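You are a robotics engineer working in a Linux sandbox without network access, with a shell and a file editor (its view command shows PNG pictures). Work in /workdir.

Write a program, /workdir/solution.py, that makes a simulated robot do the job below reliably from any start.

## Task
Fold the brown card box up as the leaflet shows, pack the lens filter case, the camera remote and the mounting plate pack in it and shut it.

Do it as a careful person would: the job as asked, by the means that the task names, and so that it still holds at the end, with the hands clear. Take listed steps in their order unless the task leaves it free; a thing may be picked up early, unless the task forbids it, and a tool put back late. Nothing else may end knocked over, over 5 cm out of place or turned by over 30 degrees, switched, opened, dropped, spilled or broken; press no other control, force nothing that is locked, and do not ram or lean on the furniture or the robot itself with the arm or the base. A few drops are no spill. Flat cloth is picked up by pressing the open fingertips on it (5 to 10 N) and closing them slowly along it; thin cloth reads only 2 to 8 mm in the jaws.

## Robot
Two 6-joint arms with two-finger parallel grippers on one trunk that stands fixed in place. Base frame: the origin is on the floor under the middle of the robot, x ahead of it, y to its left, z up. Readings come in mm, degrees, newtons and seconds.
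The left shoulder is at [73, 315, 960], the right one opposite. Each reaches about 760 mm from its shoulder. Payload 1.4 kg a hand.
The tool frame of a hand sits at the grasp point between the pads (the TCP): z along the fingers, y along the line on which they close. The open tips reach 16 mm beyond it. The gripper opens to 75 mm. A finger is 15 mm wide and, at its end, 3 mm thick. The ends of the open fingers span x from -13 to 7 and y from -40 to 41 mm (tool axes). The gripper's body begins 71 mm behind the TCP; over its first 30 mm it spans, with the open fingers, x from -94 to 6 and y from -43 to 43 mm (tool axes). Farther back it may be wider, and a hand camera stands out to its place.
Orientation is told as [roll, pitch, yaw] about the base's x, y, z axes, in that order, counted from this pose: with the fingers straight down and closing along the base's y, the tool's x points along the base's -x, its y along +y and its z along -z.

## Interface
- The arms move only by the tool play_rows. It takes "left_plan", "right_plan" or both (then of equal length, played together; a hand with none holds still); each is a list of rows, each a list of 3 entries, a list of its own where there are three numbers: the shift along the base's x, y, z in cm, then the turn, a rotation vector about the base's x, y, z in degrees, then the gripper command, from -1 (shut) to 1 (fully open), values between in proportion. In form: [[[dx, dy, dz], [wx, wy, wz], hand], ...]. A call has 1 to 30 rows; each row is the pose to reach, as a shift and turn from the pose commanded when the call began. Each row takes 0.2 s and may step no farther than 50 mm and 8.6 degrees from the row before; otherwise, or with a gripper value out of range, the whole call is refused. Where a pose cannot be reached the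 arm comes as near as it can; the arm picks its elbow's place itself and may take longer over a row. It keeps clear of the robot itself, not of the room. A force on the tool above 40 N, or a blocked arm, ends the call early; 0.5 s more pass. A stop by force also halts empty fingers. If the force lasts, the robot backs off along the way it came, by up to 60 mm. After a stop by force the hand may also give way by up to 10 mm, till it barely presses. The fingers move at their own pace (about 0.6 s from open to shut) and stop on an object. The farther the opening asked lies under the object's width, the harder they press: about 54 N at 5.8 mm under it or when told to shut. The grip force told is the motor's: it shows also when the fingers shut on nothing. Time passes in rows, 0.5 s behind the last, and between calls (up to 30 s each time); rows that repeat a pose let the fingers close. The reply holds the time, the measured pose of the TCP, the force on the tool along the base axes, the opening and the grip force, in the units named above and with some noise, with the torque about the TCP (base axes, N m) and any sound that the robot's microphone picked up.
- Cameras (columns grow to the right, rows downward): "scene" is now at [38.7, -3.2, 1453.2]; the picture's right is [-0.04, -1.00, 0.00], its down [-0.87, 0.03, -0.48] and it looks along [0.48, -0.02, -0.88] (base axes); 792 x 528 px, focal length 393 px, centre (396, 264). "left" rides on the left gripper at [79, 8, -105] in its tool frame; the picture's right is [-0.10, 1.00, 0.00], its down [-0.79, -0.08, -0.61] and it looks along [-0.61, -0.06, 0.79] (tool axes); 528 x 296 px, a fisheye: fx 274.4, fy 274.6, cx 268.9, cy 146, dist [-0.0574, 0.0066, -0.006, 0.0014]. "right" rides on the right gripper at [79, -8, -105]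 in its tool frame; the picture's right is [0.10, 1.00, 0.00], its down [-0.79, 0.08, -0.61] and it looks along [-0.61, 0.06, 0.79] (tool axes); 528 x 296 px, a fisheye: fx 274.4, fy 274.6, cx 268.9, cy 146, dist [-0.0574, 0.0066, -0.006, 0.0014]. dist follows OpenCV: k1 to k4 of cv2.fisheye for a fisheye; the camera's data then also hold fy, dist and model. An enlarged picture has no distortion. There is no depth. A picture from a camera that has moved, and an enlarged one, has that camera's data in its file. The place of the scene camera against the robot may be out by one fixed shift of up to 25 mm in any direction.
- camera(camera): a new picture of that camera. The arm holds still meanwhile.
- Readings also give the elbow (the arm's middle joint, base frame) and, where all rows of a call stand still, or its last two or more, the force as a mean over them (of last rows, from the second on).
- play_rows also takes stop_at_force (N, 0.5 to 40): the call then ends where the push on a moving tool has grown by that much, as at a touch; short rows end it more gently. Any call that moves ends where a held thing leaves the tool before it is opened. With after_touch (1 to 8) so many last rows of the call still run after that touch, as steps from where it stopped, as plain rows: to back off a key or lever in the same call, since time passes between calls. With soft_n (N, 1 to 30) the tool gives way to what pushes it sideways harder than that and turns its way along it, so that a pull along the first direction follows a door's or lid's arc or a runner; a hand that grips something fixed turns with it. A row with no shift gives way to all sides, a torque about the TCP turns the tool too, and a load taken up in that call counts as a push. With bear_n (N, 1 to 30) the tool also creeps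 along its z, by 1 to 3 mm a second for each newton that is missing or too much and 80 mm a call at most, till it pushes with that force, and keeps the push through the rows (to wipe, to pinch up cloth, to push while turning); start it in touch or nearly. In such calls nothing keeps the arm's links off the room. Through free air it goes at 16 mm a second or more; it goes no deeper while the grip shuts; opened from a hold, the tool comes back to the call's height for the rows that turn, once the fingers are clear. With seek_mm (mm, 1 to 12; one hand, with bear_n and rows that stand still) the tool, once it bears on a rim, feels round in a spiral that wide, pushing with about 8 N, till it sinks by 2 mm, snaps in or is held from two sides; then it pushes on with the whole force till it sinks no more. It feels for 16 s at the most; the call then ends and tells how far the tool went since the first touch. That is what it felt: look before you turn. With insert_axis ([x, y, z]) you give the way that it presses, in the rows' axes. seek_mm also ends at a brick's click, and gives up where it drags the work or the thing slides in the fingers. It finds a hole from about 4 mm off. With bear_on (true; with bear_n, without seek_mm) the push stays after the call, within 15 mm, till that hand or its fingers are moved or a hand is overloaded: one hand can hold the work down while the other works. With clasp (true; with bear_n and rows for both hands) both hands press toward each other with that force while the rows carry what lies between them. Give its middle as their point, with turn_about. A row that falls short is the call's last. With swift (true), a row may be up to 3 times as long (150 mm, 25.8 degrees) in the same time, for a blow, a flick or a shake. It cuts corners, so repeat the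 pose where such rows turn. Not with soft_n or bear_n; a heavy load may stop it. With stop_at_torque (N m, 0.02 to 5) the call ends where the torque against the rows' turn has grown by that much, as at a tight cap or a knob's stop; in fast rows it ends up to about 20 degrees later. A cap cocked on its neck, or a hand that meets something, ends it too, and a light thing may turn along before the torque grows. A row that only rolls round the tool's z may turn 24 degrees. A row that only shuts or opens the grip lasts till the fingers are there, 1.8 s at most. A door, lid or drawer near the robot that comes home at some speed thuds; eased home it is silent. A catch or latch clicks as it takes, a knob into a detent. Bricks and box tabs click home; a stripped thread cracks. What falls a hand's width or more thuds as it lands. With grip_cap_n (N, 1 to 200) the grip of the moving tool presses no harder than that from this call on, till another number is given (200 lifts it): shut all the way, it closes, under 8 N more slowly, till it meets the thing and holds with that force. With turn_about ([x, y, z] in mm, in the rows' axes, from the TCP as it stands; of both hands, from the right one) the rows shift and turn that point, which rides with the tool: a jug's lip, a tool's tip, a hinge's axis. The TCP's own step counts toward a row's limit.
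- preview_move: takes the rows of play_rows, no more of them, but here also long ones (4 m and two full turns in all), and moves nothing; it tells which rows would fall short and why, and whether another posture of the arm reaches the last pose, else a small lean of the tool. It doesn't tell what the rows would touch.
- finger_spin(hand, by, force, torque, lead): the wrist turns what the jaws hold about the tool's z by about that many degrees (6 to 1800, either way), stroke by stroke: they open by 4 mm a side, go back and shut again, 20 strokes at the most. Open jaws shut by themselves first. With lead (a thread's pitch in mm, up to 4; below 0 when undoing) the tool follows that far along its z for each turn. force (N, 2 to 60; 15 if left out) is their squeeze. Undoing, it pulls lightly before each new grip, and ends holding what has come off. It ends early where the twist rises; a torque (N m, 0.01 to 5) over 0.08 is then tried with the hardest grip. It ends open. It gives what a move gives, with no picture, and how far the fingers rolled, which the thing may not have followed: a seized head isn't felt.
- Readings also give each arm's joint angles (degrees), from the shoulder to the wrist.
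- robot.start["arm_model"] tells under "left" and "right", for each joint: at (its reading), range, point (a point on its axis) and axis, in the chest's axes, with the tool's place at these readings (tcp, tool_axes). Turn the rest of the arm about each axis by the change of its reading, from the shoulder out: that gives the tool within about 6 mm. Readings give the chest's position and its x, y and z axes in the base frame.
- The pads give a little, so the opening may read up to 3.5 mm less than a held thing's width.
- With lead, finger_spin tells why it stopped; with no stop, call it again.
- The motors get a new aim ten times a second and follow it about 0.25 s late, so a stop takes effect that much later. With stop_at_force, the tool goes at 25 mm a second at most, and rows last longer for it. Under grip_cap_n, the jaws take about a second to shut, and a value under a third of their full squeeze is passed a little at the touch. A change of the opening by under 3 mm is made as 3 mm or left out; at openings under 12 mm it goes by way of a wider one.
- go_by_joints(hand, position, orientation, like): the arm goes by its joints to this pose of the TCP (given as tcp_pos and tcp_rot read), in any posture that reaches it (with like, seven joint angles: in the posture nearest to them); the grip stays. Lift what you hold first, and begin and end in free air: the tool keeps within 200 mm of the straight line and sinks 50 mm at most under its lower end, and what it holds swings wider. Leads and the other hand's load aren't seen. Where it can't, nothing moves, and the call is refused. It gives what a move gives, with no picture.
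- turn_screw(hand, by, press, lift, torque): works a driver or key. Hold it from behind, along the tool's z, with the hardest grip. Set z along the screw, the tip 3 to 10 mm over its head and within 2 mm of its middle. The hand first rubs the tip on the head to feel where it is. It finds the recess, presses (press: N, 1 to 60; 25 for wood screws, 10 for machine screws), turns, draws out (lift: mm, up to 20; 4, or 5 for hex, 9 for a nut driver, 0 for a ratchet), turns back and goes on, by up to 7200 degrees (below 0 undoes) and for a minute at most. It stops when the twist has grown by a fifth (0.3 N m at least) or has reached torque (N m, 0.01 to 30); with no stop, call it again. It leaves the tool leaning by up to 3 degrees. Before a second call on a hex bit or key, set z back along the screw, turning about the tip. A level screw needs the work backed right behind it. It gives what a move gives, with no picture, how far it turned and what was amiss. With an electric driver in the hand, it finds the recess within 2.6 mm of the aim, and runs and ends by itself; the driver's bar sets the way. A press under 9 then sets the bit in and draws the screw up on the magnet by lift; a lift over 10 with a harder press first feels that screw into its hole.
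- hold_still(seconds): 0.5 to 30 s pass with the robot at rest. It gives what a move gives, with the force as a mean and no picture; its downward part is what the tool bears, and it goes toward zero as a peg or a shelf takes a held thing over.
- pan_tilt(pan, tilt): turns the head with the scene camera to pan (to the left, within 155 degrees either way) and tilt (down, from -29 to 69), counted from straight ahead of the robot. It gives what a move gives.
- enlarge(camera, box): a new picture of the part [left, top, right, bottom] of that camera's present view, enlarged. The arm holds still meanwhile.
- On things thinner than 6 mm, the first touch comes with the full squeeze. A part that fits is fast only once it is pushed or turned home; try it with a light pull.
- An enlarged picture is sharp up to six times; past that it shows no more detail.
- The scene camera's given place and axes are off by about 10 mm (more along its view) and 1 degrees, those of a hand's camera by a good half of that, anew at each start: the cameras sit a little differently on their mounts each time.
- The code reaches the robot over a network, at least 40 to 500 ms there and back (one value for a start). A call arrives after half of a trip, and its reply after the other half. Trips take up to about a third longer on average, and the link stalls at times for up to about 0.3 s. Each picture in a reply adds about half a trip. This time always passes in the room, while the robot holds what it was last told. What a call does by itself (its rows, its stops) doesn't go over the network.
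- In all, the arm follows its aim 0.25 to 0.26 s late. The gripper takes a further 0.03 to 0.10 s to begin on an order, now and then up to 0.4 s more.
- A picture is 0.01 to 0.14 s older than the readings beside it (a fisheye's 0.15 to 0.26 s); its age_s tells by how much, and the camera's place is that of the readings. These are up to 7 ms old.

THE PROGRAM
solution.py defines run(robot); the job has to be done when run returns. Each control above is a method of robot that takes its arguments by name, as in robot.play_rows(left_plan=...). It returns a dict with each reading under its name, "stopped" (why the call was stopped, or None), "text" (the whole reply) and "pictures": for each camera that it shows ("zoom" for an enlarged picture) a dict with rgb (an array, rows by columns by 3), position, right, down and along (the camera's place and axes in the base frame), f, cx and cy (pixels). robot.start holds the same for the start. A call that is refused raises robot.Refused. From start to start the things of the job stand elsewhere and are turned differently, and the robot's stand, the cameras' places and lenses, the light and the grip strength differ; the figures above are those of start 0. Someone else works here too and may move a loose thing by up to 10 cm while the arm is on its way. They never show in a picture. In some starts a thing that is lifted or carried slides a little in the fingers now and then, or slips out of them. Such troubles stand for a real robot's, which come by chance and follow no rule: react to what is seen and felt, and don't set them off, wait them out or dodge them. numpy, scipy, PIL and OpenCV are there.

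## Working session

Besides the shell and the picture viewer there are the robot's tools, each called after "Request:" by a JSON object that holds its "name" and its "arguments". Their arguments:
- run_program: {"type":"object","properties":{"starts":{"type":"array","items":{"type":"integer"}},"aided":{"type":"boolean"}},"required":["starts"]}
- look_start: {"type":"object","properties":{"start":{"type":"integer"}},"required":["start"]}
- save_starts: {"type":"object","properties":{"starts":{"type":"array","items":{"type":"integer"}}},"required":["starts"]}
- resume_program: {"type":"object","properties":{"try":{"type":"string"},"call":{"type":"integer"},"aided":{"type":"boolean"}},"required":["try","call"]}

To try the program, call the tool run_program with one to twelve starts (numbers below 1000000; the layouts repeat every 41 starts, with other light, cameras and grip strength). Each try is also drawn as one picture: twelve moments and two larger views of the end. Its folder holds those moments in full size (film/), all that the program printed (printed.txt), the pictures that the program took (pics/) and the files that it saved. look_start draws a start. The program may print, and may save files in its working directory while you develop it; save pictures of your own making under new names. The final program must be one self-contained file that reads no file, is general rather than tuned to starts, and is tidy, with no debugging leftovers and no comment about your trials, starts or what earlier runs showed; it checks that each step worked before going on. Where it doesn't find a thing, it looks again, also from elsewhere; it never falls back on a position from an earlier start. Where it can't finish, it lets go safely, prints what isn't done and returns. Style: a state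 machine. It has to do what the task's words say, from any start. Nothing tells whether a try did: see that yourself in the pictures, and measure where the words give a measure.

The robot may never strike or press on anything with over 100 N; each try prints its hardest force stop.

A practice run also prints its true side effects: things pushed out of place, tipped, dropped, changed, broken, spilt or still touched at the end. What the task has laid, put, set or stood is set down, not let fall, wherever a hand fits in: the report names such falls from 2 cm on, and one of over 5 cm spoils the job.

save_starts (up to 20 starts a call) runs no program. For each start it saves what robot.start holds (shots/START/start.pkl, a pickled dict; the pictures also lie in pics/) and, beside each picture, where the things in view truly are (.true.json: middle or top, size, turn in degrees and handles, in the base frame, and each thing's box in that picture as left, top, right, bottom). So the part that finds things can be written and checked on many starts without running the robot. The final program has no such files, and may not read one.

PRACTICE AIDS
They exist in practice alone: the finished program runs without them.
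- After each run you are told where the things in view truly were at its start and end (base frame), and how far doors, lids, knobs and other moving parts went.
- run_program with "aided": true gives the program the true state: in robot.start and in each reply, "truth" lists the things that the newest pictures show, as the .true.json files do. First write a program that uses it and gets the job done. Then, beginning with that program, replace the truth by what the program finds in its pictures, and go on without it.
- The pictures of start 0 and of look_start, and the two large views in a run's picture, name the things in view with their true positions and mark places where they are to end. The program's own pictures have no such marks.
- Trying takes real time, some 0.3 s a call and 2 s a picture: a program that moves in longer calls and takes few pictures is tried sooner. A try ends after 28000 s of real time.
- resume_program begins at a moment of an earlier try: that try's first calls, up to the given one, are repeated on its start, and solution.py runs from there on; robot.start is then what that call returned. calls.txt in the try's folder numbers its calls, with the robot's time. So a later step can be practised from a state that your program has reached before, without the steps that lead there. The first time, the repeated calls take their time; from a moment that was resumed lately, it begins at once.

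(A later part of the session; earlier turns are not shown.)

```bash
cd /workdir && cat dev/snap.py; cat dev/e23.py dev/x1.py; grep -n -E "lift_front|roll_front|seat" -A1 runs/083_start14/log.txt runs/083_start39/log.txt runs/083_start18/log.txt runs/083_start22/log.txt runs/083_start10/log.txt| cut -c1-200 | sed 's/runs.083_//; s/.log.txt//' | grep -v -e '^--' | grep -v '!'; for s in 14 18 22 39 10 13 4 26 38 11 25 3; do echo $s; grep -A2 "^survey" runs/083_start$s/log.txt | grep left | cut -c1-120; done
```

```text
SC=[]
def snap(rig,P,w):
    p=SC[0]; d=P*(1,rig.sign,1)-p['position']; z=d@p['along']; u,v=p['cx']+p['f']*d@p['right']/z,p['cy']+p['f']*d@p['down']/z; h=w/2*p['f']/z
    rig.call('enlarge',camera='scene',box=[int(u-h),int(v-h*2/3),int(u+h),int(v+h*2/3)])
def begin(robot,mirror=False):
    note(robot.start); rig=Rig(robot)
    if mirror: rig.mirror()
    SC.append(rig.call('camera',camera='scene')['pictures']['scene']); return rig,Hands(rig)
def watch(rig,B,at,w,hands=HANDS,pics=True):
    def wrapit(name):
        f=getattr(Rig,name)
        def g(self,*a,**k):
            r=f(self,*a,**k)
            if pics: snap(rig,B.place.point(*at),w)
            log(NCALL[0],name,sys._getframe(2 if name=='move' and sys._getframe(1).f_code.co_name=='go' else 1).f_lineno,*[x for h in hands for x in(h[0],B.place.local(rig.tip(h)),rig.width(h),B.place.axes.T@rig.force(h),np.round(rig.read(h,'joint angles')).astype(int).tolist())],show(true_box(rig,B),B) if pics else '')
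            return r
        setattr(Rig,name,g)
    wrapit('move'); wrapit('travel')
def run(robot):
    g=Rig(robot); seed(g); g.call('camera',camera='scene'); g.T['lid flap']={'now':80}
    try:
        for name in('left lid wing','right lid wing'):
            g.call('camera',camera='scene'); deep(g,name,156,hold=5,hands=('right',)); park(g)
        g.call('camera',camera='scene')
        carry(g,'left',-1,Box((410,130),0)); look(g,700)
        backwall(g)
        shut(g)
    except robot.Refused as e: log('REFUSED',e)
    print(g.angles())

def experiment(job):
    rig=job.rig
    _w=Rig.wait
    def wait(s,t):
        _w(s,t)
        for h in HANDS: log(h,rig.position(h),rig.axes(h).T.round(2).tolist(),rig.read(h,'joint angles'),rig.read(h,'elbow'))
        for c in('scene','left','right'): job.eyes.picture(c)
    Rig.wait=wait
    job.hands.lift_front(job.box); job.look(front=(0,70),inner=(0,70))
start14:33:316 lift_front -> True
start14-34-    333 (381,142,11) c1=46 c3=46
start14:35:336 roll_front -> False
start14-36-    361 (381,142,11) n=90 f=86 c1=92 c3=80 | true nf:90
start14:39:364 roll_front -> True
start14-40-    390 (387,136,12) f=88 nf=94 ff=92 | true nf:90
start39:48:403 lift_front -> True
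start39-49-    419 (402,145,11) c1=45 c3=44
start39:52:422 roll_front -> False
start39-53-    447 (400,148,10) n=80 f=80 c1=56 c2=12 c3=89 | true c1:52 c3:73
start39:54:450 roll_front -> False
start39-55-  lowq 0.06 (225,278,74) n=60 f=60 nf=86 ff=90 fb=64 nb=88 c1=20 fw=26
start18:32:309 lift_front -> True
start18-33-    325 (410,128,10) c1=41 c3=48 | true nf:88
start18:34:328 roll_front -> False
start18-35-    353 (409,128,11) n=88 f=86 c1=90 c3=82 | true nf:90
start18:39:356 roll_front -> True
start18-40-    383 (422,124,11) f=88 ff=82 fb=89 | true nf:90 ff:90
start22:42:310 lift_front -> True
start22-43-    326 (402,129,13) c1=44 c3=48 | true c3:45 nw:0
start22:49:329 roll_front -> False
start22-50-    354 (396,131,10) f=78 c1=56 c2=14 c3=80 | true nf:87 ff:87 c1:52 c3:72 nw:0
start22:57:357 roll_front -> True
start22-58-    384 (402,126,11) nf=84 ff=83 | true nf:90 ff:90 nw:0
start10:37:371 lift_front -> True
start10-38-    387 (400,130,15) c1=45 c3=46 | true nf:88
start10:41:390 roll_front -> False
start10-42-    415 (398,130,15) n=88 f=89 nf=92 ff=90 c1=90 c2=6 c3=80
start10:47:418 roll_front -> True
start10-48-    444 (404,123,16) ff=84 | true ff:90
14
   left 18 18 [ 0.2 -0.9  2.2 -0.4 -1.7 -0.2  0.1  0.3 -1.2 -1.8 -0.6  0.1  6.9  0.5 -8.9 -0.   0.5 -0. ]
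18
   left 16 18 [-0.5 -0.6  1.7 -0.6  0.4 -1.   0.1 -0.4 -1.  -0.7 -0.7  0.1 -2.1 -3.8 -3.3  0.2  0.7  0.1]
22
   left 18 18 [  2.3   0.8   0.3   1.7   0.6   0.2  -0.1  -1.1  -1.4  -1.   -0.   -0.1   6.4  -0.5 -15.7   0.    0.6   0
39
   left 17 18 [ 4.5  0.   2.6  4.4 -2.1  0.3 -0.2 -2.  -1.8 -0.7  0.2  0.1  4.7 -7.4  0.6  0.1  0.1  0.2]
10
   left 17 18 [-0.2 -0.6  2.4  1.1  2.2 -1.7  0.3 -0.3 -1.4 -1.1  0.   0.1 -2.2  1.9 -6.4 -0.2  0.1 -0.1]
13
   left 18 18 [-0.5 -0.5  0.1 -2.2  1.2  3.9 -0.5  1.  -0.1 -1.2 -0.3 -0.   1.1  1.6 -5.  -0.1  0.1  0.1]
4
   left 18 18 [ 2.   0.1  1.1  0.8 -1.1 -0.2 -0.1  0.4 -0.7 -1.   0.1  0.1 -7.4 -3.1 -4.2 -0.4  0.4  0.1]
26
   left 18 18 [ 0.6 -0.4  1.6 -1.4  1.2  2.5 -0.1 -0.9 -1.6 -1.7 -0.5  0.1  2.   4.9 -3.1  0.7  0.6 -0. ]
38
   left 18 18 [ 0.8  0.8 -0.9  2.3 -1.   1.4 -0.  -0.3 -0.9 -1.8 -0.5 -0.1 -0.1 -0.5 -2.8  0.6 -0.1  0.1]
11
   left 18 18 [ 0.7 -0.3  1.  -0.5 -1.4 -0.2  0.2 -0.2 -1.4 -1.8 -0.2 -0.   6.2  7.3  6.6 -0.2 -0.6 -0.2]
25
   left 18 18 [ 0.8 -0.9  1.7 -1.7 -1.2 -4.7  0.5  0.  -1.3 -1.6 -0.6  0.1  3.5  6.7 -1.4 -0.1  0.3 -0.3]
3
   left 18 18 [-2.3  0.2 -0.2 -4.4 -1.1 -1.2  0.   0.2 -1.1 -1.3 -0.1  0.1  5.2  0.8 -3.  -0.1 -0.  -0.1]
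```

```bash
cd /workdir && wc -l src/*.py && cat src/a_geometry.py src/b_rig.py
```

```text
   227 src/a_geometry.py
   274 src/b_rig.py
   107 src/c_model.py
   568 src/d_vision.py
   574 src/e_skills.py
   350 src/f_job.py
  2100 total
"""Fold a card mailer box from its flat blank, pack three things in it and shut it.

Lengths are in mm, angles in degrees, forces in N. The box frame has its origin in the middle of
the box's floor, b towards the front wall and a across it, away from the robot.
"""
import re

import cv2
import numpy as np
from scipy import ndimage, optimize
from scipy.spatial.transform import Rotation

TABLE = 740.0
HANDS = ("left", "right")


# ---------------------------------------------------------------------------------------------
# Geometry
# ---------------------------------------------------------------------------------------------

def vec(*values):
    return np.array(values, float)


UP = vec(0, 0, 1)
FINGERS_DOWN = np.diag([-1.0, 1.0, -1.0])


def sind(angle):
    return np.sin(np.radians(angle))


def cosd(angle):
    return np.cos(np.radians(angle))


def atand(y, x):
    return np.degrees(np.arctan2(y, x))


def wrap(angle, period=360):
    return (angle + period / 2) % period - period / 2


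def length(v):
    return np.linalg.norm(v, axis=-1)


def unit(v):
    return v / length(v)[..., None]


def turn(axis, angle):
    """Rotation matrices about the x, y or z axis (0, 1, 2)."""
    i, j = (axis + 1) % 3, (axis + 2) % 3
    matrix = np.zeros(np.shape(angle) + (3, 3))
    matrix[..., axis, axis] = 1
    matrix[..., i, i] = matrix[..., j, j] = cosd(angle)
    matrix[..., j, i] = sind(angle)
    matrix[..., i, j] = -sind(angle)
    return matrix


def frame(z, x):
    """Tool axes with the fingers along z and the hand's camera towards x."""
    z = unit(z)
    x = unit(x - z * (z @ x))
    return np.stack([x, np.cross(z, x), z], axis=1)


def angle_between(first, second):
    cosine = ((first * second).sum(axis=(-1, -2)) - 1) / 2
    return np.degrees(np.arccos(np.clip(cosine, -1, 1)))


def rotation(degrees):
    return Rotation.from_rotvec(degrees, degrees=True).as_matrix()


def grid(*ranges):
    """All combinations of values, one in each row."""
    return np.stack(np.meshgrid(*ranges, indexing="ij"), axis=-1).reshape(-1, len(ranges))


def outside(points, outline):
    """How far points lie outside the convex hull of an outline; negative within it."""
    hull = cv2.convexHull(np.float32(outline[:, :2]))
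    flat = np.reshape(points[..., :2], (-1, 2))
    return -np.reshape([cv2.pointPolygonTest(hull, tuple(point), True) for point in flat], points.shape[:-1])


class Place:
    """A place and heading on the table."""

    def __init__(self, x, y, yaw):
        self.x, self.y, self.yaw = float(x), float(y), float(yaw)
        self.origin = vec(x, y, TABLE)
        self.axes = turn(2, yaw)

    def point(self, a, b, z=0):
        return self.origin + self.axes @ vec(a, b, z)

    def vector(self, a, b, z=0):
        return self.axes @ vec(a, b, z)

    def world(self, points):
        return self.origin + points @ self.axes.T

    def local(self, points):
        return (points - self.origin) @ self.axes

    def shifted(self, x, y, yaw):
        return Place(self.x + x, self.y + y, self.yaw + yaw)

    def towards(self, other, share):
        x, y, _ = self.origin + share * (other.origin - self.origin)
        return Place(x, y, self.yaw + share * wrap(other.yaw - self.yaw))

    def near(self, other, distance, angle):
        return (length(self.origin - other.origin) < distance
                and abs(wrap(self.yaw - other.yaw)) < angle)


# ---------------------------------------------------------------------------------------------
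# Arm model
# ---------------------------------------------------------------------------------------------

SHOULDER = {"left": vec(60, 300, 960), "right": vec(60, -300, 960)}
WRIST_TO_TOOL = vec(44, 0, 166.3)
TIP = vec(0, 0, 16)
HAND_BODY = np.vstack([grid((6, -94), (-43, 43), [-87]), grid([100], (-25, 25), [-115])])
HAND_BALLS = np.array([(78, 0, -147), (-33, 0, -77)]), vec(36, 84)
PLATFORM = vec(-300, -425, 822), vec(150, 425, 853)
JOINT_STIFFNESS = vec(80, 80, 80, 10, 10, 10)
JOINT_FRICTION = vec(0.5, 0.9, 0.7, 0.12, 0.1, 0.05)


def inverse_kinematics(hand, position, axes):
    """Joint angles for tool poses, and the margin that is left to the arm's limits."""
    wrist = position - axes @ WRIST_TO_TOOL - SHOULDER[hand]
    j1 = atand(wrist[..., 1], wrist[..., 0])
    tool = turn(2, -j1) @ axes
    x, z = tool[..., 0], tool[..., 2]
    j5 = np.degrees(np.arcsin(np.clip(z[..., 1], -1, 1)))
    pitch = atand(-z[..., 2], z[..., 0])
    unrolled = -turn(1, pitch)[..., 2]
    j6 = atand((x * np.cross(z, unrolled)).sum(-1), (x * unrolled).sum(-1))
    out = length(wrist[..., :2]) - 20 - 74 * cosd(pitch)
    rise = wrist[..., 2] + 74 * sind(pitch)
    upper, fore = 264.0, np.hypot(245, 60)
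    spare = upper + fore - np.hypot(out, rise)
    span = np.clip(np.hypot(out, rise), 20, upper + fore - 1e-6)

    def corner(side, opposite):
        return np.degrees(np.arccos((side**2 + span**2 - opposite**2) / (2 * side * span)))

    j2 = 90 - atand(rise, out) - corner(upper, fore)
    forearm = atand(rise, out) - corner(fore, upper) - atand(60, 245)
    j3, j4 = 90 - forearm - j2, pitch + forearm
    margin = np.min([spare, 175 - j3, 88 - abs(j4), 88 - abs(j5), 118 - abs(j6)], axis=0)
    return np.stack([j1, j2, j3, j4, j5, j6], axis=-1), margin


def forward_kinematics(hand, joints):
    """The joints' places and axes, and the tool's pose."""
    links = ((2, 0, (20, 0, 0)), (1, 0, (0, 0, 264)), (1, -90, (245, 0, 60)),
             (1, 0, (74, 0, 0)), (2, 0, (0, 0, 0)), (0, 0, (0, 0, 0)))
    place = SHOULDER[hand] + 0 * joints[..., :3]
    axes, places, directions = np.eye(3), [], []
    for index, (axis, offset, link) in enumerate(links):
        axes = axes @ turn(axis, joints[..., index] + offset)
        places.append(place)
        directions.append(axes[..., axis])
        place = place + axes @ vec(*link)
    axes = axes @ turn(1, 90)
    return np.stack(places, -2), np.stack(directions, -2), place + axes @ WRIST_TO_TOOL, axes


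def moved(hand, position, axes, joints, other_joints):
    """What becomes of tool poses when their joints take other angles."""
    _, _, before, before_axes = forward_kinematics(hand, joints)
    _, _, after, after_axes = forward_kinematics(hand, other_joints)
    return position + after - before, after_axes @ np.swapaxes(before_axes, -1, -2) @ axes


def loaded(hand, position, axes, force, at):
    """The pose to command so that the soft arm, held at a pose, pushes with a force at a point."""
    joints = inverse_kinematics(hand, position, axes)[0]
    places, directions, _, _ = forward_kinematics(hand, joints)
    torque = (np.cross(directions, at[..., None, :] - places) * force[..., None, :]).sum(-1) / 1000
    return moved(hand, position, axes, joints, joints + np.degrees(torque / JOINT_STIFFNESS))


def tilted_into_reach(hand, tip, axes):
    """Tool axes, tilted away from the shoulder as far as it takes to reach a point."""
    across = np.cross(unit((tip - SHOULDER[hand]) * (1, 1, 0)), UP)
    for tilt in range(0, 50, 5):
        tilted = rotation(across * tilt) @ axes
        if inverse_kinematics(hand, tip - tilted @ TIP, tilted)[1] > 6:
            break
    return tilted


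def clearance(tips, axes):
    """How far hands stay from the platform that carries the arms."""
    centres = tips[..., None, :] + HAND_BALLS[0] @ np.swapaxes(axes, -1, -2)
    return (length(centres - np.clip(centres, *PLATFORM)) - HAND_BALLS[1]).min(-1)


def strain(hand, tips, axes):
    """A cost for rows of fingertip poses: nearness to the limits, and friction felt at the tool."""
    position = tips - axes @ TIP
    joints, margin = inverse_kinematics(hand, position, axes)
    margin = np.minimum(margin, clearance(tips, axes) - 10)
    places, directions, tool, _ = forward_kinematics(hand, joints)
    levers = np.cross(directions, tool[..., None, :] - places) / 1000
    jacobian = np.concatenate([levers, directions], axis=-1) + 1e-6 * np.eye(6)
    friction = length(abs(np.linalg.inv(jacobian)[..., :3, :]) @ JOINT_FRICTION).max(-1)
    margin = margin.min(-1)
    return np.minimum(friction, 30) + 0.3 * np.maximum(0, 20 - margin) + 5 * np.maximum(0, 3 - margin)


def sag(hand, tip, axes, force, at):
    """How far the command has to lie from a pose for that force, in degrees or their like."""
    position = tip - axes @ TIP
    commanded, commanded_axes = loaded(hand, position, axes, force, at)
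    return np.maximum(length(commanded - position) / 6, angle_between(commanded_axes, axes))


# ---------------------------------------------------------------------------------------------
# Robot interface
# ---------------------------------------------------------------------------------------------

class Stuck(Exception):
    """The job cannot go on."""


class Pose:
    """A command for one hand. Parts that are None stay as they were."""

    def __init__(self, position=None, axes=None, width=None):
        self.position, self.axes, self.width = position, axes, width

    def after(self, former):
        return Pose(former.position if self.position is None else self.position,
                    former.axes if self.axes is None else self.axes,
                    former.width if self.width is None else self.width)

    def raised(self, height, width=None):
        return Pose(self.position + UP * height, self.axes, self.width if width is None else width)


def jaws(width):
    return Pose(width=width)


def aim(hand, tip, axes, width=None, force=None, at=None):
    """The command that puts the middle of the fingertips at a point, pushing with a force."""
    position = tip - axes @ TIP
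    if force is not None and np.any(force):
        position, axes = loaded(hand, position, axes, force, tip if at is None else at)
    return Pose(position, axes, width)


PARKED = {"left": Pose(vec(250, 480, 1000), FINGERS_DOWN, 75),
          "right": Pose(vec(250, -480, 1000), FINGERS_DOWN, 75)}


class Arm:
    """How the true angles of an arm's joints differ from those that its motors tell."""

    def __init__(self, hand, offsets=0.0, gains=1.0):
        self.hand, self.offsets, self.gains = hand, offsets, gains

    def true(self, pose):
        joints = inverse_kinematics(self.hand, pose.position, pose.axes)[0]
        position, axes = moved(self.hand, pose.position, pose.axes, joints, self.gains * joints + self.offsets)
        return Pose(position, axes, pose.width)

    def told(self, pose):
        return Arm(self.hand, -self.offsets / self.gains, 1 / self.gains).true(pose)


class Rig:
    """Moves the arms to true, absolute poses.

    When the blank lies the other way round, the rig is mirrored: left and right change places in
    all that is commanded and read, and the rest of the program sees the same job as ever.
    """

    def __init__(self, robot):
        self.robot = robot
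        self.reading = robot.start
        self.sign = 1
        self.sounds = ""
        self.arms = {hand: Arm(hand) for hand in HANDS}
        self.sent = {hand: self.told(hand, self.width(hand)) for hand in HANDS}

    def mirror(self):
        self.sign = -self.sign
        flip = np.diag([1.0, -1.0, 1.0])
        self.sent = {other: Pose(flip @ pose.position, flip @ pose.axes @ flip, pose.width)
                     for other, pose in zip(HANDS[::-1], map(self.sent.get, HANDS))}

    def real(self, hand):
        return hand if self.sign > 0 else HANDS[hand == "left"]

    def polar(self, v):
        return np.asarray(v, float) * (1, self.sign, 1)

    def axial(self, v):
        return np.asarray(v, float) * (self.sign, 1, self.sign)

    def read(self, hand, name):
        return self.reading[f"{self.real(hand)}_{name}"]

    def told(self, hand, width=None):
        angles = self.axial(self.read(hand, "tcp_rot"))
        axes = Rotation.from_euler("xyz", angles, degrees=True).as_matrix() @ FINGERS_DOWN
        return Pose(self.polar(self.read(hand, "tcp_pos")), axes, width)

    def measured(self, hand, width=None):
        return self.arms[hand].true(self.told(hand, width))

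    def command(self, hand):
        return self.arms[hand].true(self.sent[hand])

    def position(self, hand):
        return self.measured(hand).position

    def axes(self, hand):
        return self.measured(hand).axes

    def tip(self, hand):
        return self.position(hand) + self.axes(hand) @ TIP

    def force(self, hand):
        return self.polar(self.read(hand, "ft_force"))

    def torque(self, hand):
        return self.axial(self.read(hand, "ft_torque"))

    def width(self, hand):
        return self.read(hand, "opening")

    def squeeze(self, hand):
        return self.read(hand, "grasp_force")

    def call(self, control, **arguments):
        reply = getattr(self.robot, control)(**arguments)
        if "left_tcp_pos" in reply:
            self.reading = reply
        self.sounds += " ".join(re.findall(r"heard: (.*)", reply["text"]))
        return reply

    def wait(self, seconds):
        self.call("hold_still", seconds=seconds)

    def travel(self, hand, pose):
        """Go through free air by the joints, or along a straight line if the robot finds no way."""
        goal = self.arms[hand].told(Pose(pose.position, pose.axes, self.sent[hand].width))
        angles = Rotation.from_matrix(goal.axes @ FINGERS_DOWN).as_euler("xyz", degrees=True)
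        try:
            self.call("go_by_joints", hand=self.real(hand), position=self.polar(goal.position).tolist(),
                      orientation=self.axial(angles).tolist())
            self.sent[hand] = goal
        except self.robot.Refused:
            self.move(**{hand: [Pose(pose.position, pose.axes)]})

    def park(self, *hands):
        for hand in hands or HANDS:
            if length(self.position(hand) - PARKED[hand].position) > 30:
                self.travel(hand, PARKED[hand])

    def rows(self, paths, step, swing):
        """Cut the hands' paths into rows that the robot accepts."""
        rows = [{hand: self.sent[hand] for hand in paths}]
        for index in range(max(map(len, paths.values()))):
            start, goal = rows[-1], {hand: path[min(index, len(path) - 1)] for hand, path in paths.items()}
            shifts = {hand: goal[hand].position - start[hand].position for hand in paths}
            turns = {hand: Rotation.from_matrix(goal[hand].axes @ start[hand].axes.T).as_rotvec()
                     for hand in paths}
            need = max(max(length(shifts[hand]) / step, np.degrees(length(turns[hand])) / swing)
                       for hand in paths)
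            count = max(1, int(np.ceil(need - 1e-6)))
            for share in np.arange(1, count + 1) / count:
                rows.append({hand: Pose(start[hand].position + share * shifts[hand],
                                        Rotation.from_rotvec(share * turns[hand]).as_matrix() @ start[hand].axes,
                                        goal[hand].width) for hand in paths})
        return rows[1:]

    def encode(self, hand, pose):
        start = self.sent[hand]
        twist = Rotation.from_matrix(pose.axes @ start.axes.T).as_rotvec(degrees=True)
        return [self.polar((pose.position - start.position) / 10).tolist(), self.axial(twist).tolist(),
                float(np.clip(pose.width / 37.5 - 1, -1, 1))]

    def move(self, step=30, swing=7, rest=0, **options):
        """Play paths (left=[...], right=[...]) and rest for some rows. False if an arm was stopped."""
        paths = {hand: [] for hand in HANDS if hand in options}
        for hand, path in paths.items():
            former = self.command(hand)
            for pose in options.pop(hand):
                former = pose.after(former)
                path.append(self.arms[hand].told(former))
        rows = self.rows(paths, step, swing)
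        rows += rows[-1:] * rest
        while rows:
            batch, rows = rows[:30], rows[30:]
            plans = {f"{self.real(hand)}_plan": [self.encode(hand, row[hand]) for row in batch] for hand in paths}
            reply = self.call("play_rows", **plans, **options)
            stop = re.search(r"stopped in row (\d+)", reply["text"])
            if not stop and "out of reach" not in reply["text"]:
                self.sent.update(batch[-1])
                continue
            done = min(int(stop.group(1)), len(batch)) if stop else len(batch)
            self.sent.update({hand: self.told(hand, batch[done - 1][hand].width) for hand in paths})
            if "left the tool" not in reply["text"]:
                return False
            rows = batch[done - 1:] + rows
            rows = self.rows({hand: [row[hand] for row in rows] for hand in paths}, 49, 8.5)
        return True

    def settle(self, hand, pose, times=1):
        """Take out the arm's droop at a pose in free air, and tell how far the command now leads."""
        for _ in range(times):
            error = pose.position - self.position(hand)
            if length(error) < 1.5:
                break
            command = self.command(hand)
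            self.move(**{hand: [Pose(command.position + error, pose.axes @ self.axes(hand).T @ command.axes)]})
        return self.command(hand).position - pose.position

    def lift(self, hand, height, width=None):
        self.move(**{hand: [self.measured(hand, self.sent[hand].width).raised(height, width)]}, step=25)


class Plane:
    """A hand at work in the upright plane across a crease.

    u runs inward from the crease and z up from the table. Roll tips the hand's body inward. Side
    tells at which end of the crease the hand's camera is, and lean tips the hand that way.
    """

    def __init__(self, rig, hand, origin, inward, side=1, lean=0):
        self.rig, self.hand, self.origin, self.inward = rig, hand, origin, inward
        self.side, self.lean = side, lean
        self.along = np.cross(UP, inward)
        self.bias = vec(0, 0, 0)
        self.level = 0.0

    def point(self, u, z):
        return self.origin + self.inward * u + UP * z

    def axes(self, roll):
        camera = self.along * self.side
        body = (UP * cosd(roll) + self.inward * sind(roll)) * cosd(self.lean) + camera * sind(self.lean)
        return frame(-body, camera)

    def pose(self, u, z, roll, width, finger=0, push=(0, 0), at=None):
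        """The fingertips' middle, or a point that lies `finger` inward of it, at (u, z)."""
        axes = self.axes(roll + self.level)
        tip = self.point(u, z) + self.bias - finger * self.side * axes[:, 1]
        force = self.inward * push[0] + UP * push[1]
        return aim(self.hand, tip, axes, width, force, self.point(*((u, z) if at is None else at)))

    def span(self, inner, outer, push=(0, 0), at=None):
        """The two fingertips at the given points."""
        gap = inner - outer
        return self.pose(*(inner + outer) / 2, -atand(gap[1], gap[0]), length(gap), push=push, at=at)

    def straddle(self, u, z, roll, width, push=(0, 0)):
        """The outer fingertip at (u, z)."""
        return self.span(vec(u, z) + width * vec(cosd(roll), -sind(roll)), vec(u, z), push)

    def where(self, finger=0):
        tip = self.rig.tip(self.hand) + finger * self.side * self.rig.axes(self.hand)[:, 1] - self.origin
        return vec(tip @ self.inward, tip[2])

    def roll(self):
        return np.degrees(np.arcsin(-self.side * self.rig.axes(self.hand)[2, 1]))

    def width(self):
        return self.rig.width(self.hand)

    def pressure_centre(self):
        """How far inward of the fingertips' middle the table's reaction acts."""
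        return -1000 * (self.rig.torque(self.hand) @ self.along) / max(self.rig.force(self.hand)[2], 3)

    def go(self, *poses, **options):
        return self.rig.move(**{self.hand: poses}, **options)

    def arrive(self, above, ready, times=1):
        """Travel to one pose, go on to the next and take out the droop there."""
        self.rig.travel(self.hand, above)
        self.go(ready, rest=1, grip_cap_n=200)
        self.bias = self.bias + self.rig.settle(self.hand, ready, times)

    def keys(self, keys):
        return (np.array([self.point(u, z) for u, z, _ in keys]),
                np.array([self.axes(roll) for _, _, roll in keys]))
```

```bash
cd /workdir && cat src/c_model.py && cat src/f_job.py
```

```text
# ---------------------------------------------------------------------------------------------
# The box and the things to pack
# ---------------------------------------------------------------------------------------------

HALF = 91.6
WALL = 59.0
LID = 173.0
CARD = 3.0

ITEMS = {"lens filter case": (54, 54), "camera remote": (34, 82), "mounting plate pack": (44, 66)}
ITEM_HEIGHT = 16.0


def item_corners(name, place):
    width, depth = ITEMS[name]
    return place.world(grid((-width / 2, width / 2), (-depth / 2, depth / 2), (0, ITEM_HEIGHT)))


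def both_sides(points):
    """A closed outline from its half at a > 0."""
    return points + [(-a, b) for a, b in points[::-1]]


def panel_table():
    """For each panel: its parent, a point on its crease, the way inward from there, its outline."""
    panels = {
        "floor": (None, (0, 0), (0, 1), both_sides([(HALF, -HALF), (HALF, HALF)])),
        "front": ("floor", (0, HALF), (0, -1), both_sides([(HALF, HALF), (HALF, 150.6)])),
        "top": ("front", (0, 150.6), (0, -1), both_sides([(89, 150.6), (89, 157.4)])),
        "inner": ("top", (0, 157.4), (0, -1), both_sides([(88, 157.4), (86, 214.5)])),
        "back": ("floor", (0, -HALF), (0, 1), both_sides([(HALF, -150.7), (HALF, -HALF)])),
        "lid": ("back", (0, -150.7), (0, 1), both_sides([(87.5, -323.7), (87.5, -150.7)])),
        "flap": ("lid", (0, -323.7), (0, 1), both_sides([(70.5, -374), (82.5, -323.7)])),
    }
    ear = [(94.5, 88.4), (149, 88.4), (149, 127), (137.5, 147.7), (94.5, 147.7)]
    wing = [(87, -157.4), (102, -161), (116, -174), (128, -192), (138, -212.5), (138, -296.5), (87, -316.5)]
    for name, sign in (("near", -1), ("far", 1)):
        side = [(HALF, -88.4), (150.8, -88.4), (150.8, 88.4), (HALF, 88.4)]
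        panels[name] = ("floor", (sign * HALF, 0), (-sign, 0), [(sign * a, b) for a, b in side])
        panels[name + " wing"] = ("lid", (sign * 87, -255), (-sign, 0), [(sign * a, b) for a, b in wing])
        for end, way in ((" front ear", 1), (" back ear", -1)):
            panels[name + end] = (name, (sign * 120, way * 88.4), (0, -way), [(sign * a, way * b) for a, b in ear])
    return panels


PANELS = panel_table()
PARENTS = [list(PANELS).index(parent) for parent, *_ in PANELS.values() if parent]
CREASE_POINTS = np.array([(*point, 0) for _, point, _, _ in PANELS.values()], float)
CREASE_AXES = np.array([turn(2, atand(inward[1], inward[0])) for _, _, inward, _ in PANELS.values()])
SOLIDS = np.array([[(a, b, z) for a, b in (outline * 2)[:7] for z in (-CARD / 2, CARD / 2)]
                   for *_, outline in PANELS.values()])
EARS = ("near front ear", "far front ear", "far back ear", "near back ear")
DEPTH = {"near": WALL, "far": WALL, "inner": 57, "near wing": 51, "far wing": 51, "flap": 50}
PLAY = {"near": (-55, 55), "far": (-55, 55), "inner": (-20, 20),
        "near wing": (-25, 25), "far wing": (-25, 25), "flap": (25, 45)}


class Box:
    """Where the box is and how far each panel is folded."""

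    def __init__(self, place, angles=None):
        self.place = place
        self.angles = dict.fromkeys(PANELS, 0.0) | (angles or {})

    def changed(self, place=None, **angles):
        return Box(place or self.place, self.angles | angles)

    def transforms(self):
        """For each panel, the turn and shift that take it from the flat blank into the robot's frame."""
        folds = CREASE_AXES @ turn(1, vec(*map(self.angles.get, PANELS))) @ np.swapaxes(CREASE_AXES, 1, 2)
        turns, shifts = [self.place.axes], [self.place.point(0, 0, CARD / 2)]
        for parent, fold, pivot in zip(PARENTS, folds[1:], CREASE_POINTS[1:]):
            turns.append(turns[parent] @ fold)
            shifts.append(shifts[parent] + (turns[parent] - turns[-1]) @ pivot)
        return np.array(turns), np.array(shifts)

    def solids(self):
        """The panels' corners in the robot's frame."""
        turns, shifts = self.transforms()
        return SOLIDS @ np.swapaxes(turns, 1, 2) + shifts[:, None]

    def standing(self):
        """The parts of the panels that rise above the things and may hide them."""
        solids = self.solids()
        return np.maximum(solids[solids[..., 2].max(axis=1) > TABLE + 30], (-np.inf, -np.inf, TABLE + 20))

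    def corners(self):
        return self.solids().reshape(-1, 3)


def ray(angle):
    """The direction (u, z) of a panel that is folded up by this angle."""
    return vec(-cosd(angle), sind(angle))


def on_inner_wall(fold, distance):
    """A point (u, z) on the outside of the inner wall, rolled over the upright front wall."""
    top = max(5, fold - 115)
    return vec(0, CARD / 2 + WALL) + 6.8 * ray(90 + top) + distance * ray(90 + fold) + CARD / 2 * ray(fold)


def on_lid(back, lid, distance, inside=0):
    """A point (u, z) on the lid, seen from the back wall's crease."""
    return (vec(0, CARD / 2) + WALL * ray(back) + distance * ray(back + lid)
            + inside * ray(back + lid + 90))


# ---------------------------------------------------------------------------------------------
# The job
# ---------------------------------------------------------------------------------------------

STARTED = 13
EDGE_ON = 55
PRY_OFFSETS = (0, -6, 0, 5, -11, -5, 9)
IN_BOX = {"lens filter case": (44, -23), "camera remote": (-24, 31), "mounting plate pack": (-35, -25)}
ROOM_IN_BOX = vec(-82, -84), vec(82, 76)


def work_places(edge):
    """Where the arms can do each part of the job, on a table whose near edge is at this x."""
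    return {
        "near": Place(max(395, edge + 182), 140, 10),
        "far": Place(np.clip(edge + 180, 370, 410), 140, 10),
        "tray": Place(np.clip(edge + 180, 390, 410), 140, 10),
        "near wing": Place(max(450, edge + 215), 50, -13),
        "lid": Place(np.clip(edge + 125, 450, 460), 50, -13),
        "back": Place(np.clip(edge + 100, 420, 435), 130, 0),
        "right hand": Place(np.clip(edge + 80, 400, 425), 10, 0),
    }


class Job:
    """A state machine: each state looks, acts on what it sees and names the state that follows."""

    def __init__(self, robot):
        self.rig = Rig(robot)
        self.hands = Hands(self.rig)
        self.eyes = Eyes(self.rig)
        self.box = None
        self.places = {}
        self.unconfirmed = {}
        self.misses = dict.fromkeys(PANELS, 0)
        self.state = "survey"
        self.states = {
            "survey": (self.survey, "find the blank"),
            "sides": (self.fold_sides, "fold the sides up"),
            "ears": (self.fold_ears, "turn the ears in"),
            "front": (self.fold_front, "roll the front wall in"),
            "lid panels": (self.fold_lid_panels, "fold the lid's wings and flap"),
            "back": (self.fold_back, "raise the back wall"),
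            "pack": (self.pack, "pack the things"),
            "shut": (self.shut, "shut the box"),
        }

    def run(self):
        try:
            while self.state != "done":
                self.state = self.states[self.state][0]()
            print("The box is folded, packed and shut.")
        except (Stuck, self.rig.robot.Refused) as trouble:
            self.let_go()
            names = list(self.states)
            left = [self.states[name][1] for name in names[names.index(self.state):]]
            print(f"Stopped: {trouble}. Not done: {'; '.join(left)}.")

    def let_go(self):
        try:
            for hand in HANDS:
                if length(self.rig.position(hand) - PARKED[hand].position) > 30:
                    self.rig.move(**{hand: [self.rig.measured(hand, min(75, self.rig.width(hand) + 15))]}, rest=2)
                    self.rig.lift(hand, 80)
            self.rig.park()
        except self.rig.robot.Refused:
            pass

    def look(self, place=None, **expected):
        """See the box anew. Angles that the last move should have changed are given as ranges."""
        self.rig.park()
        self.box = self.eyes.box(self.box, place, expected)
        return self.box

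    def survey(self):
        self.rig.park()
        self.box = self.eyes.survey()
        self.places = work_places(self.eyes.table_edge)
        return "sides"

    def bring(self, goal, tolerance=(15, 5)):
        """Move the box to a place on the table, after taking loose things out of its way."""
        self.clear_way(goal)
        for _ in range(4):
            if self.box.place.near(goal, *tolerance):
                return
            if max(self.box.angles["near"], self.box.angles["far"]) > 60:
                self.hands.carry(self.box, goal)
            else:
                self.hands.drag(self.box.place, goal, self.eyes.table_edge)
            self.look(goal)
        if not self.box.place.near(goal, 30, 10):
            raise Stuck("the box does not slide to its place")

    def swept(self, *places):
        return np.concatenate([self.box.changed(place).corners() for place in (self.box.place,) + places])

    def within_walls(self, item):
        return abs(self.box.place.local(item.origin)[:2]).max() < HALF

    def clear_way(self, goal):
        for _ in range(8):
            items = self.eyes.items(self.box)
            blocking = [name for name, item in items.items() if not self.within_walls(item)
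                        and outside(item_corners(name, item), self.swept(goal)).min() < 22]
            if not blocking:
                return
            self.set_aside(blocking[0], items)
        raise Stuck("a thing stays in the box's way")

    def obstacles(self, name, items):
        """A function that tells how deep points of a hand would reach into things other than this one."""
        solids = [item_corners(other, item) for other, item in items.items() if other != name] + list(self.box.solids())

        def depth(points):
            far_out = (points[..., 2] > TABLE + 30) & (points[..., 0] > self.eyes.table_edge + 250)
            result = np.where(far_out & (self.eyes.room_at(points) < 10), 5.0, 0.0)
            for solid in solids:
                low = points[..., 2] < solid[:, 2].max() + 5
                if low.any():
                    result[low] = np.maximum(result[low], 6 - outside(points[low], solid))
            return np.minimum(result, 12)
        return depth

    def take(self, plane, name, item):
        """Pick a thing up if the hand's camera finds it in place, or if the head has twice seen it there."""
        self.hands.reach_for(plane, name)
        seen = self.eyes.item(name, item, self.box, plane.hand)
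        if seen and length(seen.origin - item.origin) < 15 and abs(wrap(seen.yaw - item.yaw, 90)) < 12:
            plane.origin = seen.origin
        elif length(self.unconfirmed.get(name, 0) - item.origin) > 5:
            self.unconfirmed[name] = item.origin
            self.rig.lift(plane.hand, 40)
            return False
        return self.hands.pick(plane, name)

    def set_aside(self, name, items):
        """Move a thing to a free spot beside the work, within easy reach."""
        item = items[name]
        leans = (0, 10, -10, 20, -20, 30, 38, 44)
        plane, cost = self.hands.grips(name, item, self.obstacles(name, items), leans, (0, 12, -12, 24, -24))[0]
        if cost > IN_REACH + 6:
            shift = self.free_way(name, items, plane.hand)
            half = np.min(vec(*ITEMS[name]) / 2 / np.maximum(abs(unit(shift) @ item.axes)[:2], 0.01))
            self.slide(name, item, shift, (-half - 7, 0, half - 12))
        elif self.take(plane, name, item):
            self.deliver(plane, self.free_spot(name, items, plane), name, 30)
        self.look()

    def slide(self, name, item, shift, starts):
        plane, roll, start = self.hands.raking_way(item, shift, starts)
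        self.hands.reach_for(plane, name, roll)
        plane.origin = (self.eyes.item(name, item, self.box, plane.hand) or item).origin
        self.hands.rake(plane, roll, start, length(shift))

    def deliver(self, source, target, name, height):
        if self.hands.put(source, target, name, height):
            self.eyes.last_seen[name] = Place(*target.origin[:2], atand(target.inward[1], target.inward[0]))

    def crowding(self, name, items, spots, places):
        """By how much spots for a thing lack room from the box at some places, from other things and from edges."""
        short = np.maximum(0, 85 - outside(spots, self.swept(*places))) + np.maximum(0, 65 - self.eyes.room_at(spots))
        for other, item in items.items():
            if other != name:
                short += np.maximum(0, 105 - length(spots - item.origin))
        return short

    def free_way(self, name, items, hand):
        """A shift that brings a thing nearer to a shoulder and keeps it clear of the rest."""
        start = items[name].origin
        turns = np.arange(-50, 51, 10)
        shifts = 110 * turn(2, turns) @ unit((SHOULDER[hand] - start) * (1, 1, 0))
        crowding = sum(self.crowding(name, items, start + share * shifts, ()) for share in (0.5, 1))
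        return easiest(shifts, crowding + 0.5 * abs(turns))[0]

    def free_spot(self, name, items, plane):
        """The plane in which to set a held thing down, square to the arm and out of the box's way."""
        spots = grid(np.arange(270, 600, 15), np.arange(-600, 601, 15), [TABLE])
        spots = spots[abs(length((spots - SHOULDER[plane.hand])[:, :2]) - 370) < 130]
        first = {"sides": 0, "ears": 2, "front": 2, "lid panels": 3}.get(self.state, 5)
        crowding = self.crowding(name, items, spots, list(self.places.values())[first:6])
        targets = [Plane(self.rig, plane.hand, spot, np.cross(UP, unit((spot - SHOULDER[plane.hand]) * (1, 1, 0))), side, plane.lean)
                   for spot in spots for side in (1, -1)]
        tips, axes = map(np.array, zip(*(target.keys(((0, 2, 0), (0, 85, 0))) for target in targets)))
        costs = np.repeat(crowding + 0.02 * length(spots - plane.origin), 2) + strain(plane.hand, tips, axes)
        costs += np.maximum(0, 50 - clearance(tips, axes).min(axis=1))
        return easiest(targets, costs)[0]

    def pry(self, name, hand):
        """Pry at a panel. After a miss, the fingers land a little differently."""
        before = self.box.angles[name]
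        offset = PRY_OFFSETS[self.misses[name] % len(PRY_OFFSETS)]
        self.hands.pry(self.box, name, hand, self.eyes.table_edge, offset)
        self.misses[name] += self.look(**{name: (0, 45)}).angles[name] < max(before + 2, 5)

    def stand_up(self, name, hand, start, finish, least):
        """Pry a panel off the table at one place, and fold it at another until it rests upright."""
        missed = False
        for _ in range(14):
            angle = self.box.angles[name]
            if angle >= least:
                return
            if angle < STARTED + 12 * missed:
                self.bring(start)
                self.pry(name, hand)
                missed = False
            else:
                self.clear_way(finish)
                missed = not self.hands.fold_over(self.box, name, hand, finish)
                self.look(finish, **{name: (0, 100)})
                if not missed and EDGE_ON < self.box.angles[name] < least:
                    self.look(**{name: (least, 100)})
        if self.box.angles[name] < least - 5:
            raise Stuck(f"the {name} panel does not stay up")

    def fold_sides(self):
        places = self.places
        if self.box.place.x < 400:
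            self.stand_up("far", "left", places["far"], places["far"], 74)
        self.stand_up("near", "left", places["near"], places["tray"], 74)
        self.stand_up("far", "left", places["far"], places["tray"], 74)
        return "ears"

    def fold_ears(self):
        for _ in range(4):
            ears = [name for name in EARS if self.box.angles[name] < 72]
            if not ears:
                return "front"
            self.bring(self.places["tray"])
            hold = self.hands.hold("right", self.box.place, 0, -305, 10, lean=(0, -25))
            for name in ears:
                self.hands.turn_ear(self.box, name)
            self.hands.unhold(hold)
            self.look(**dict.fromkeys(ears, (0, 110)), near=(70, 100), far=(70, 100))
        raise Stuck("an ear does not stay in")

    def fold_front(self):
        missed, silent = False, 0
        for _ in range(16):
            self.bring(self.places["tray"], (20, 6))
            angles = self.box.angles
            if angles["front"] > 28:
                clicked = self.hands.roll_front(self.box)
                if clicked:
                    self.box = self.box.changed(front=90, top=83, inner=97, near=90, far=90)
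                    self.look()
                else:
                    self.look(front=(20, 92), top=(0, 90), inner=(0, 100), near=(60, 92), far=(60, 92))
                silent += not clicked
                if self.box.angles["front"] > 82 and (clicked or silent > 3):
                    return "lid panels"
            elif angles["inner"] + angles["top"] < STARTED + 12 * missed:
                self.pry("inner", "left")
                missed = False
            else:
                missed = not self.hands.lift_front(self.box)
                self.look(front=(0, 70), inner=(0, 70))
        raise Stuck("the front wall's tabs do not click in")

    def crease_wing(self, name, least):
        """A wing only goes into the box if it rests at a right angle or more."""
        for peak in (158, 163, 168):
            if self.box.angles[name] >= least:
                return
            self.bring(self.places["lid"], (25, 7))
            self.hands.flatten(self.box, name, "right", peak)
            self.look(**{name: (60, 110)})

    def fold_lid_panels(self):
        places = self.places
        for name, start in (("near wing", places["near wing"]), ("far wing", places["lid"])):
            self.stand_up(name, "right", start, places["lid"], 65)
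            self.crease_wing(name, 90)
        self.stand_up("flap", "right", places["lid"], places["lid"], 73)
        for name in ("near wing", "far wing"):
            self.crease_wing(name, 88)
        return "back"

    def fold_back(self):
        self.bring(self.places["back"])
        for _ in range(3):
            self.hands.raise_back(self.box)
            self.look(back=(0, 60), lid=(0, 30))
            if self.box.angles["back"] + self.box.angles["lid"] > 33:
                return "pack"
        raise Stuck("the back wall does not rise")

    def pack(self):
        for _ in range(16):
            items = self.eyes.items(self.box)
            loose = [name for name, item in items.items() if not self.within_walls(item)]
            if loose:
                self.pack_one(min(loose, key=lambda name: -items[name].y), items)
            elif not self.box.place.near(self.places["back"], 20, 6):
                self.bring(self.places["back"])
            elif not any(self.clear_of_walls(name, item) for name, item in items.items()):
                return "shut"
        raise Stuck("a thing does not get into the box")

    def clear_of_walls(self, name, item):
        """Slide a packed thing inward if it lies where a wing or the flap has to go, and tell whether it did."""
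        corners = self.box.place.local(item_corners(name, item))[:, :2]
        excess = corners - np.clip(corners, *ROOM_IN_BOX)
        if not excess.any():
            return False
        shift = -excess.sum(axis=0) / 4
        self.slide(name, item, self.box.place.vector(*(shift + 10 * unit(shift))), (0,))
        self.look()
        return True

    def way_in(self, name, items, place):
        """The cost of packing a thing into the box at a place, and the planes in which to take it and set it down."""
        options = []
        for plane, cost in self.hands.grips(name, items[name], self.obstacles(name, items), (10, 20, 25)):
            target = Plane(self.rig, plane.hand, place.point(*IN_BOX[name], CARD), place.vector(0, 1), 1, plane.lean)
            options.append((max(cost, strain(plane.hand, *target.keys(((0, 0, 0), (0, 85, 0))))), plane, target))
        return min(options, key=lambda option: option[0])

    def pack_one(self, name, items):
        item = items[name]
        cost, plane, target = self.way_in(name, items, self.box.place)
        if cost > IN_REACH:
            for place in (self.places["back"], self.places["right hand"]):
                if self.way_in(name, items, place)[0] < IN_REACH - 5 and not self.box.place.near(place, 15, 5):
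                    return self.bring(place)
            return self.set_aside(name, items)
        if self.take(plane, name, item):
            beyond_lid = self.box.place.local(item.origin)[1] < -HALF
            height = self.box.corners()[:, 2].max() - TABLE + 30 if beyond_lid else 85
            self.deliver(plane, target, name, height)
            target.go(self.hands.aloft(target, target, 0, height + 15).raised(0, self.rig.width(plane.hand)))
        self.look()

    def shut(self):
        for _ in range(5):
            if self.box.angles["back"] + self.box.angles["lid"] > 160:
                self.hands.press_lid(self.box)
            else:
                self.bring(self.places["back"], (20, 6))
                self.hands.shut_lid(self.box)
            angles = self.look(back=(20, 92), lid=(0, 96), flap=(40, 104)).angles
            if angles["back"] > 78 and angles["back"] + angles["lid"] > 174:
                return "done"
        raise Stuck("the lid does not stay shut")


def run(robot):
    Job(robot).run()
```

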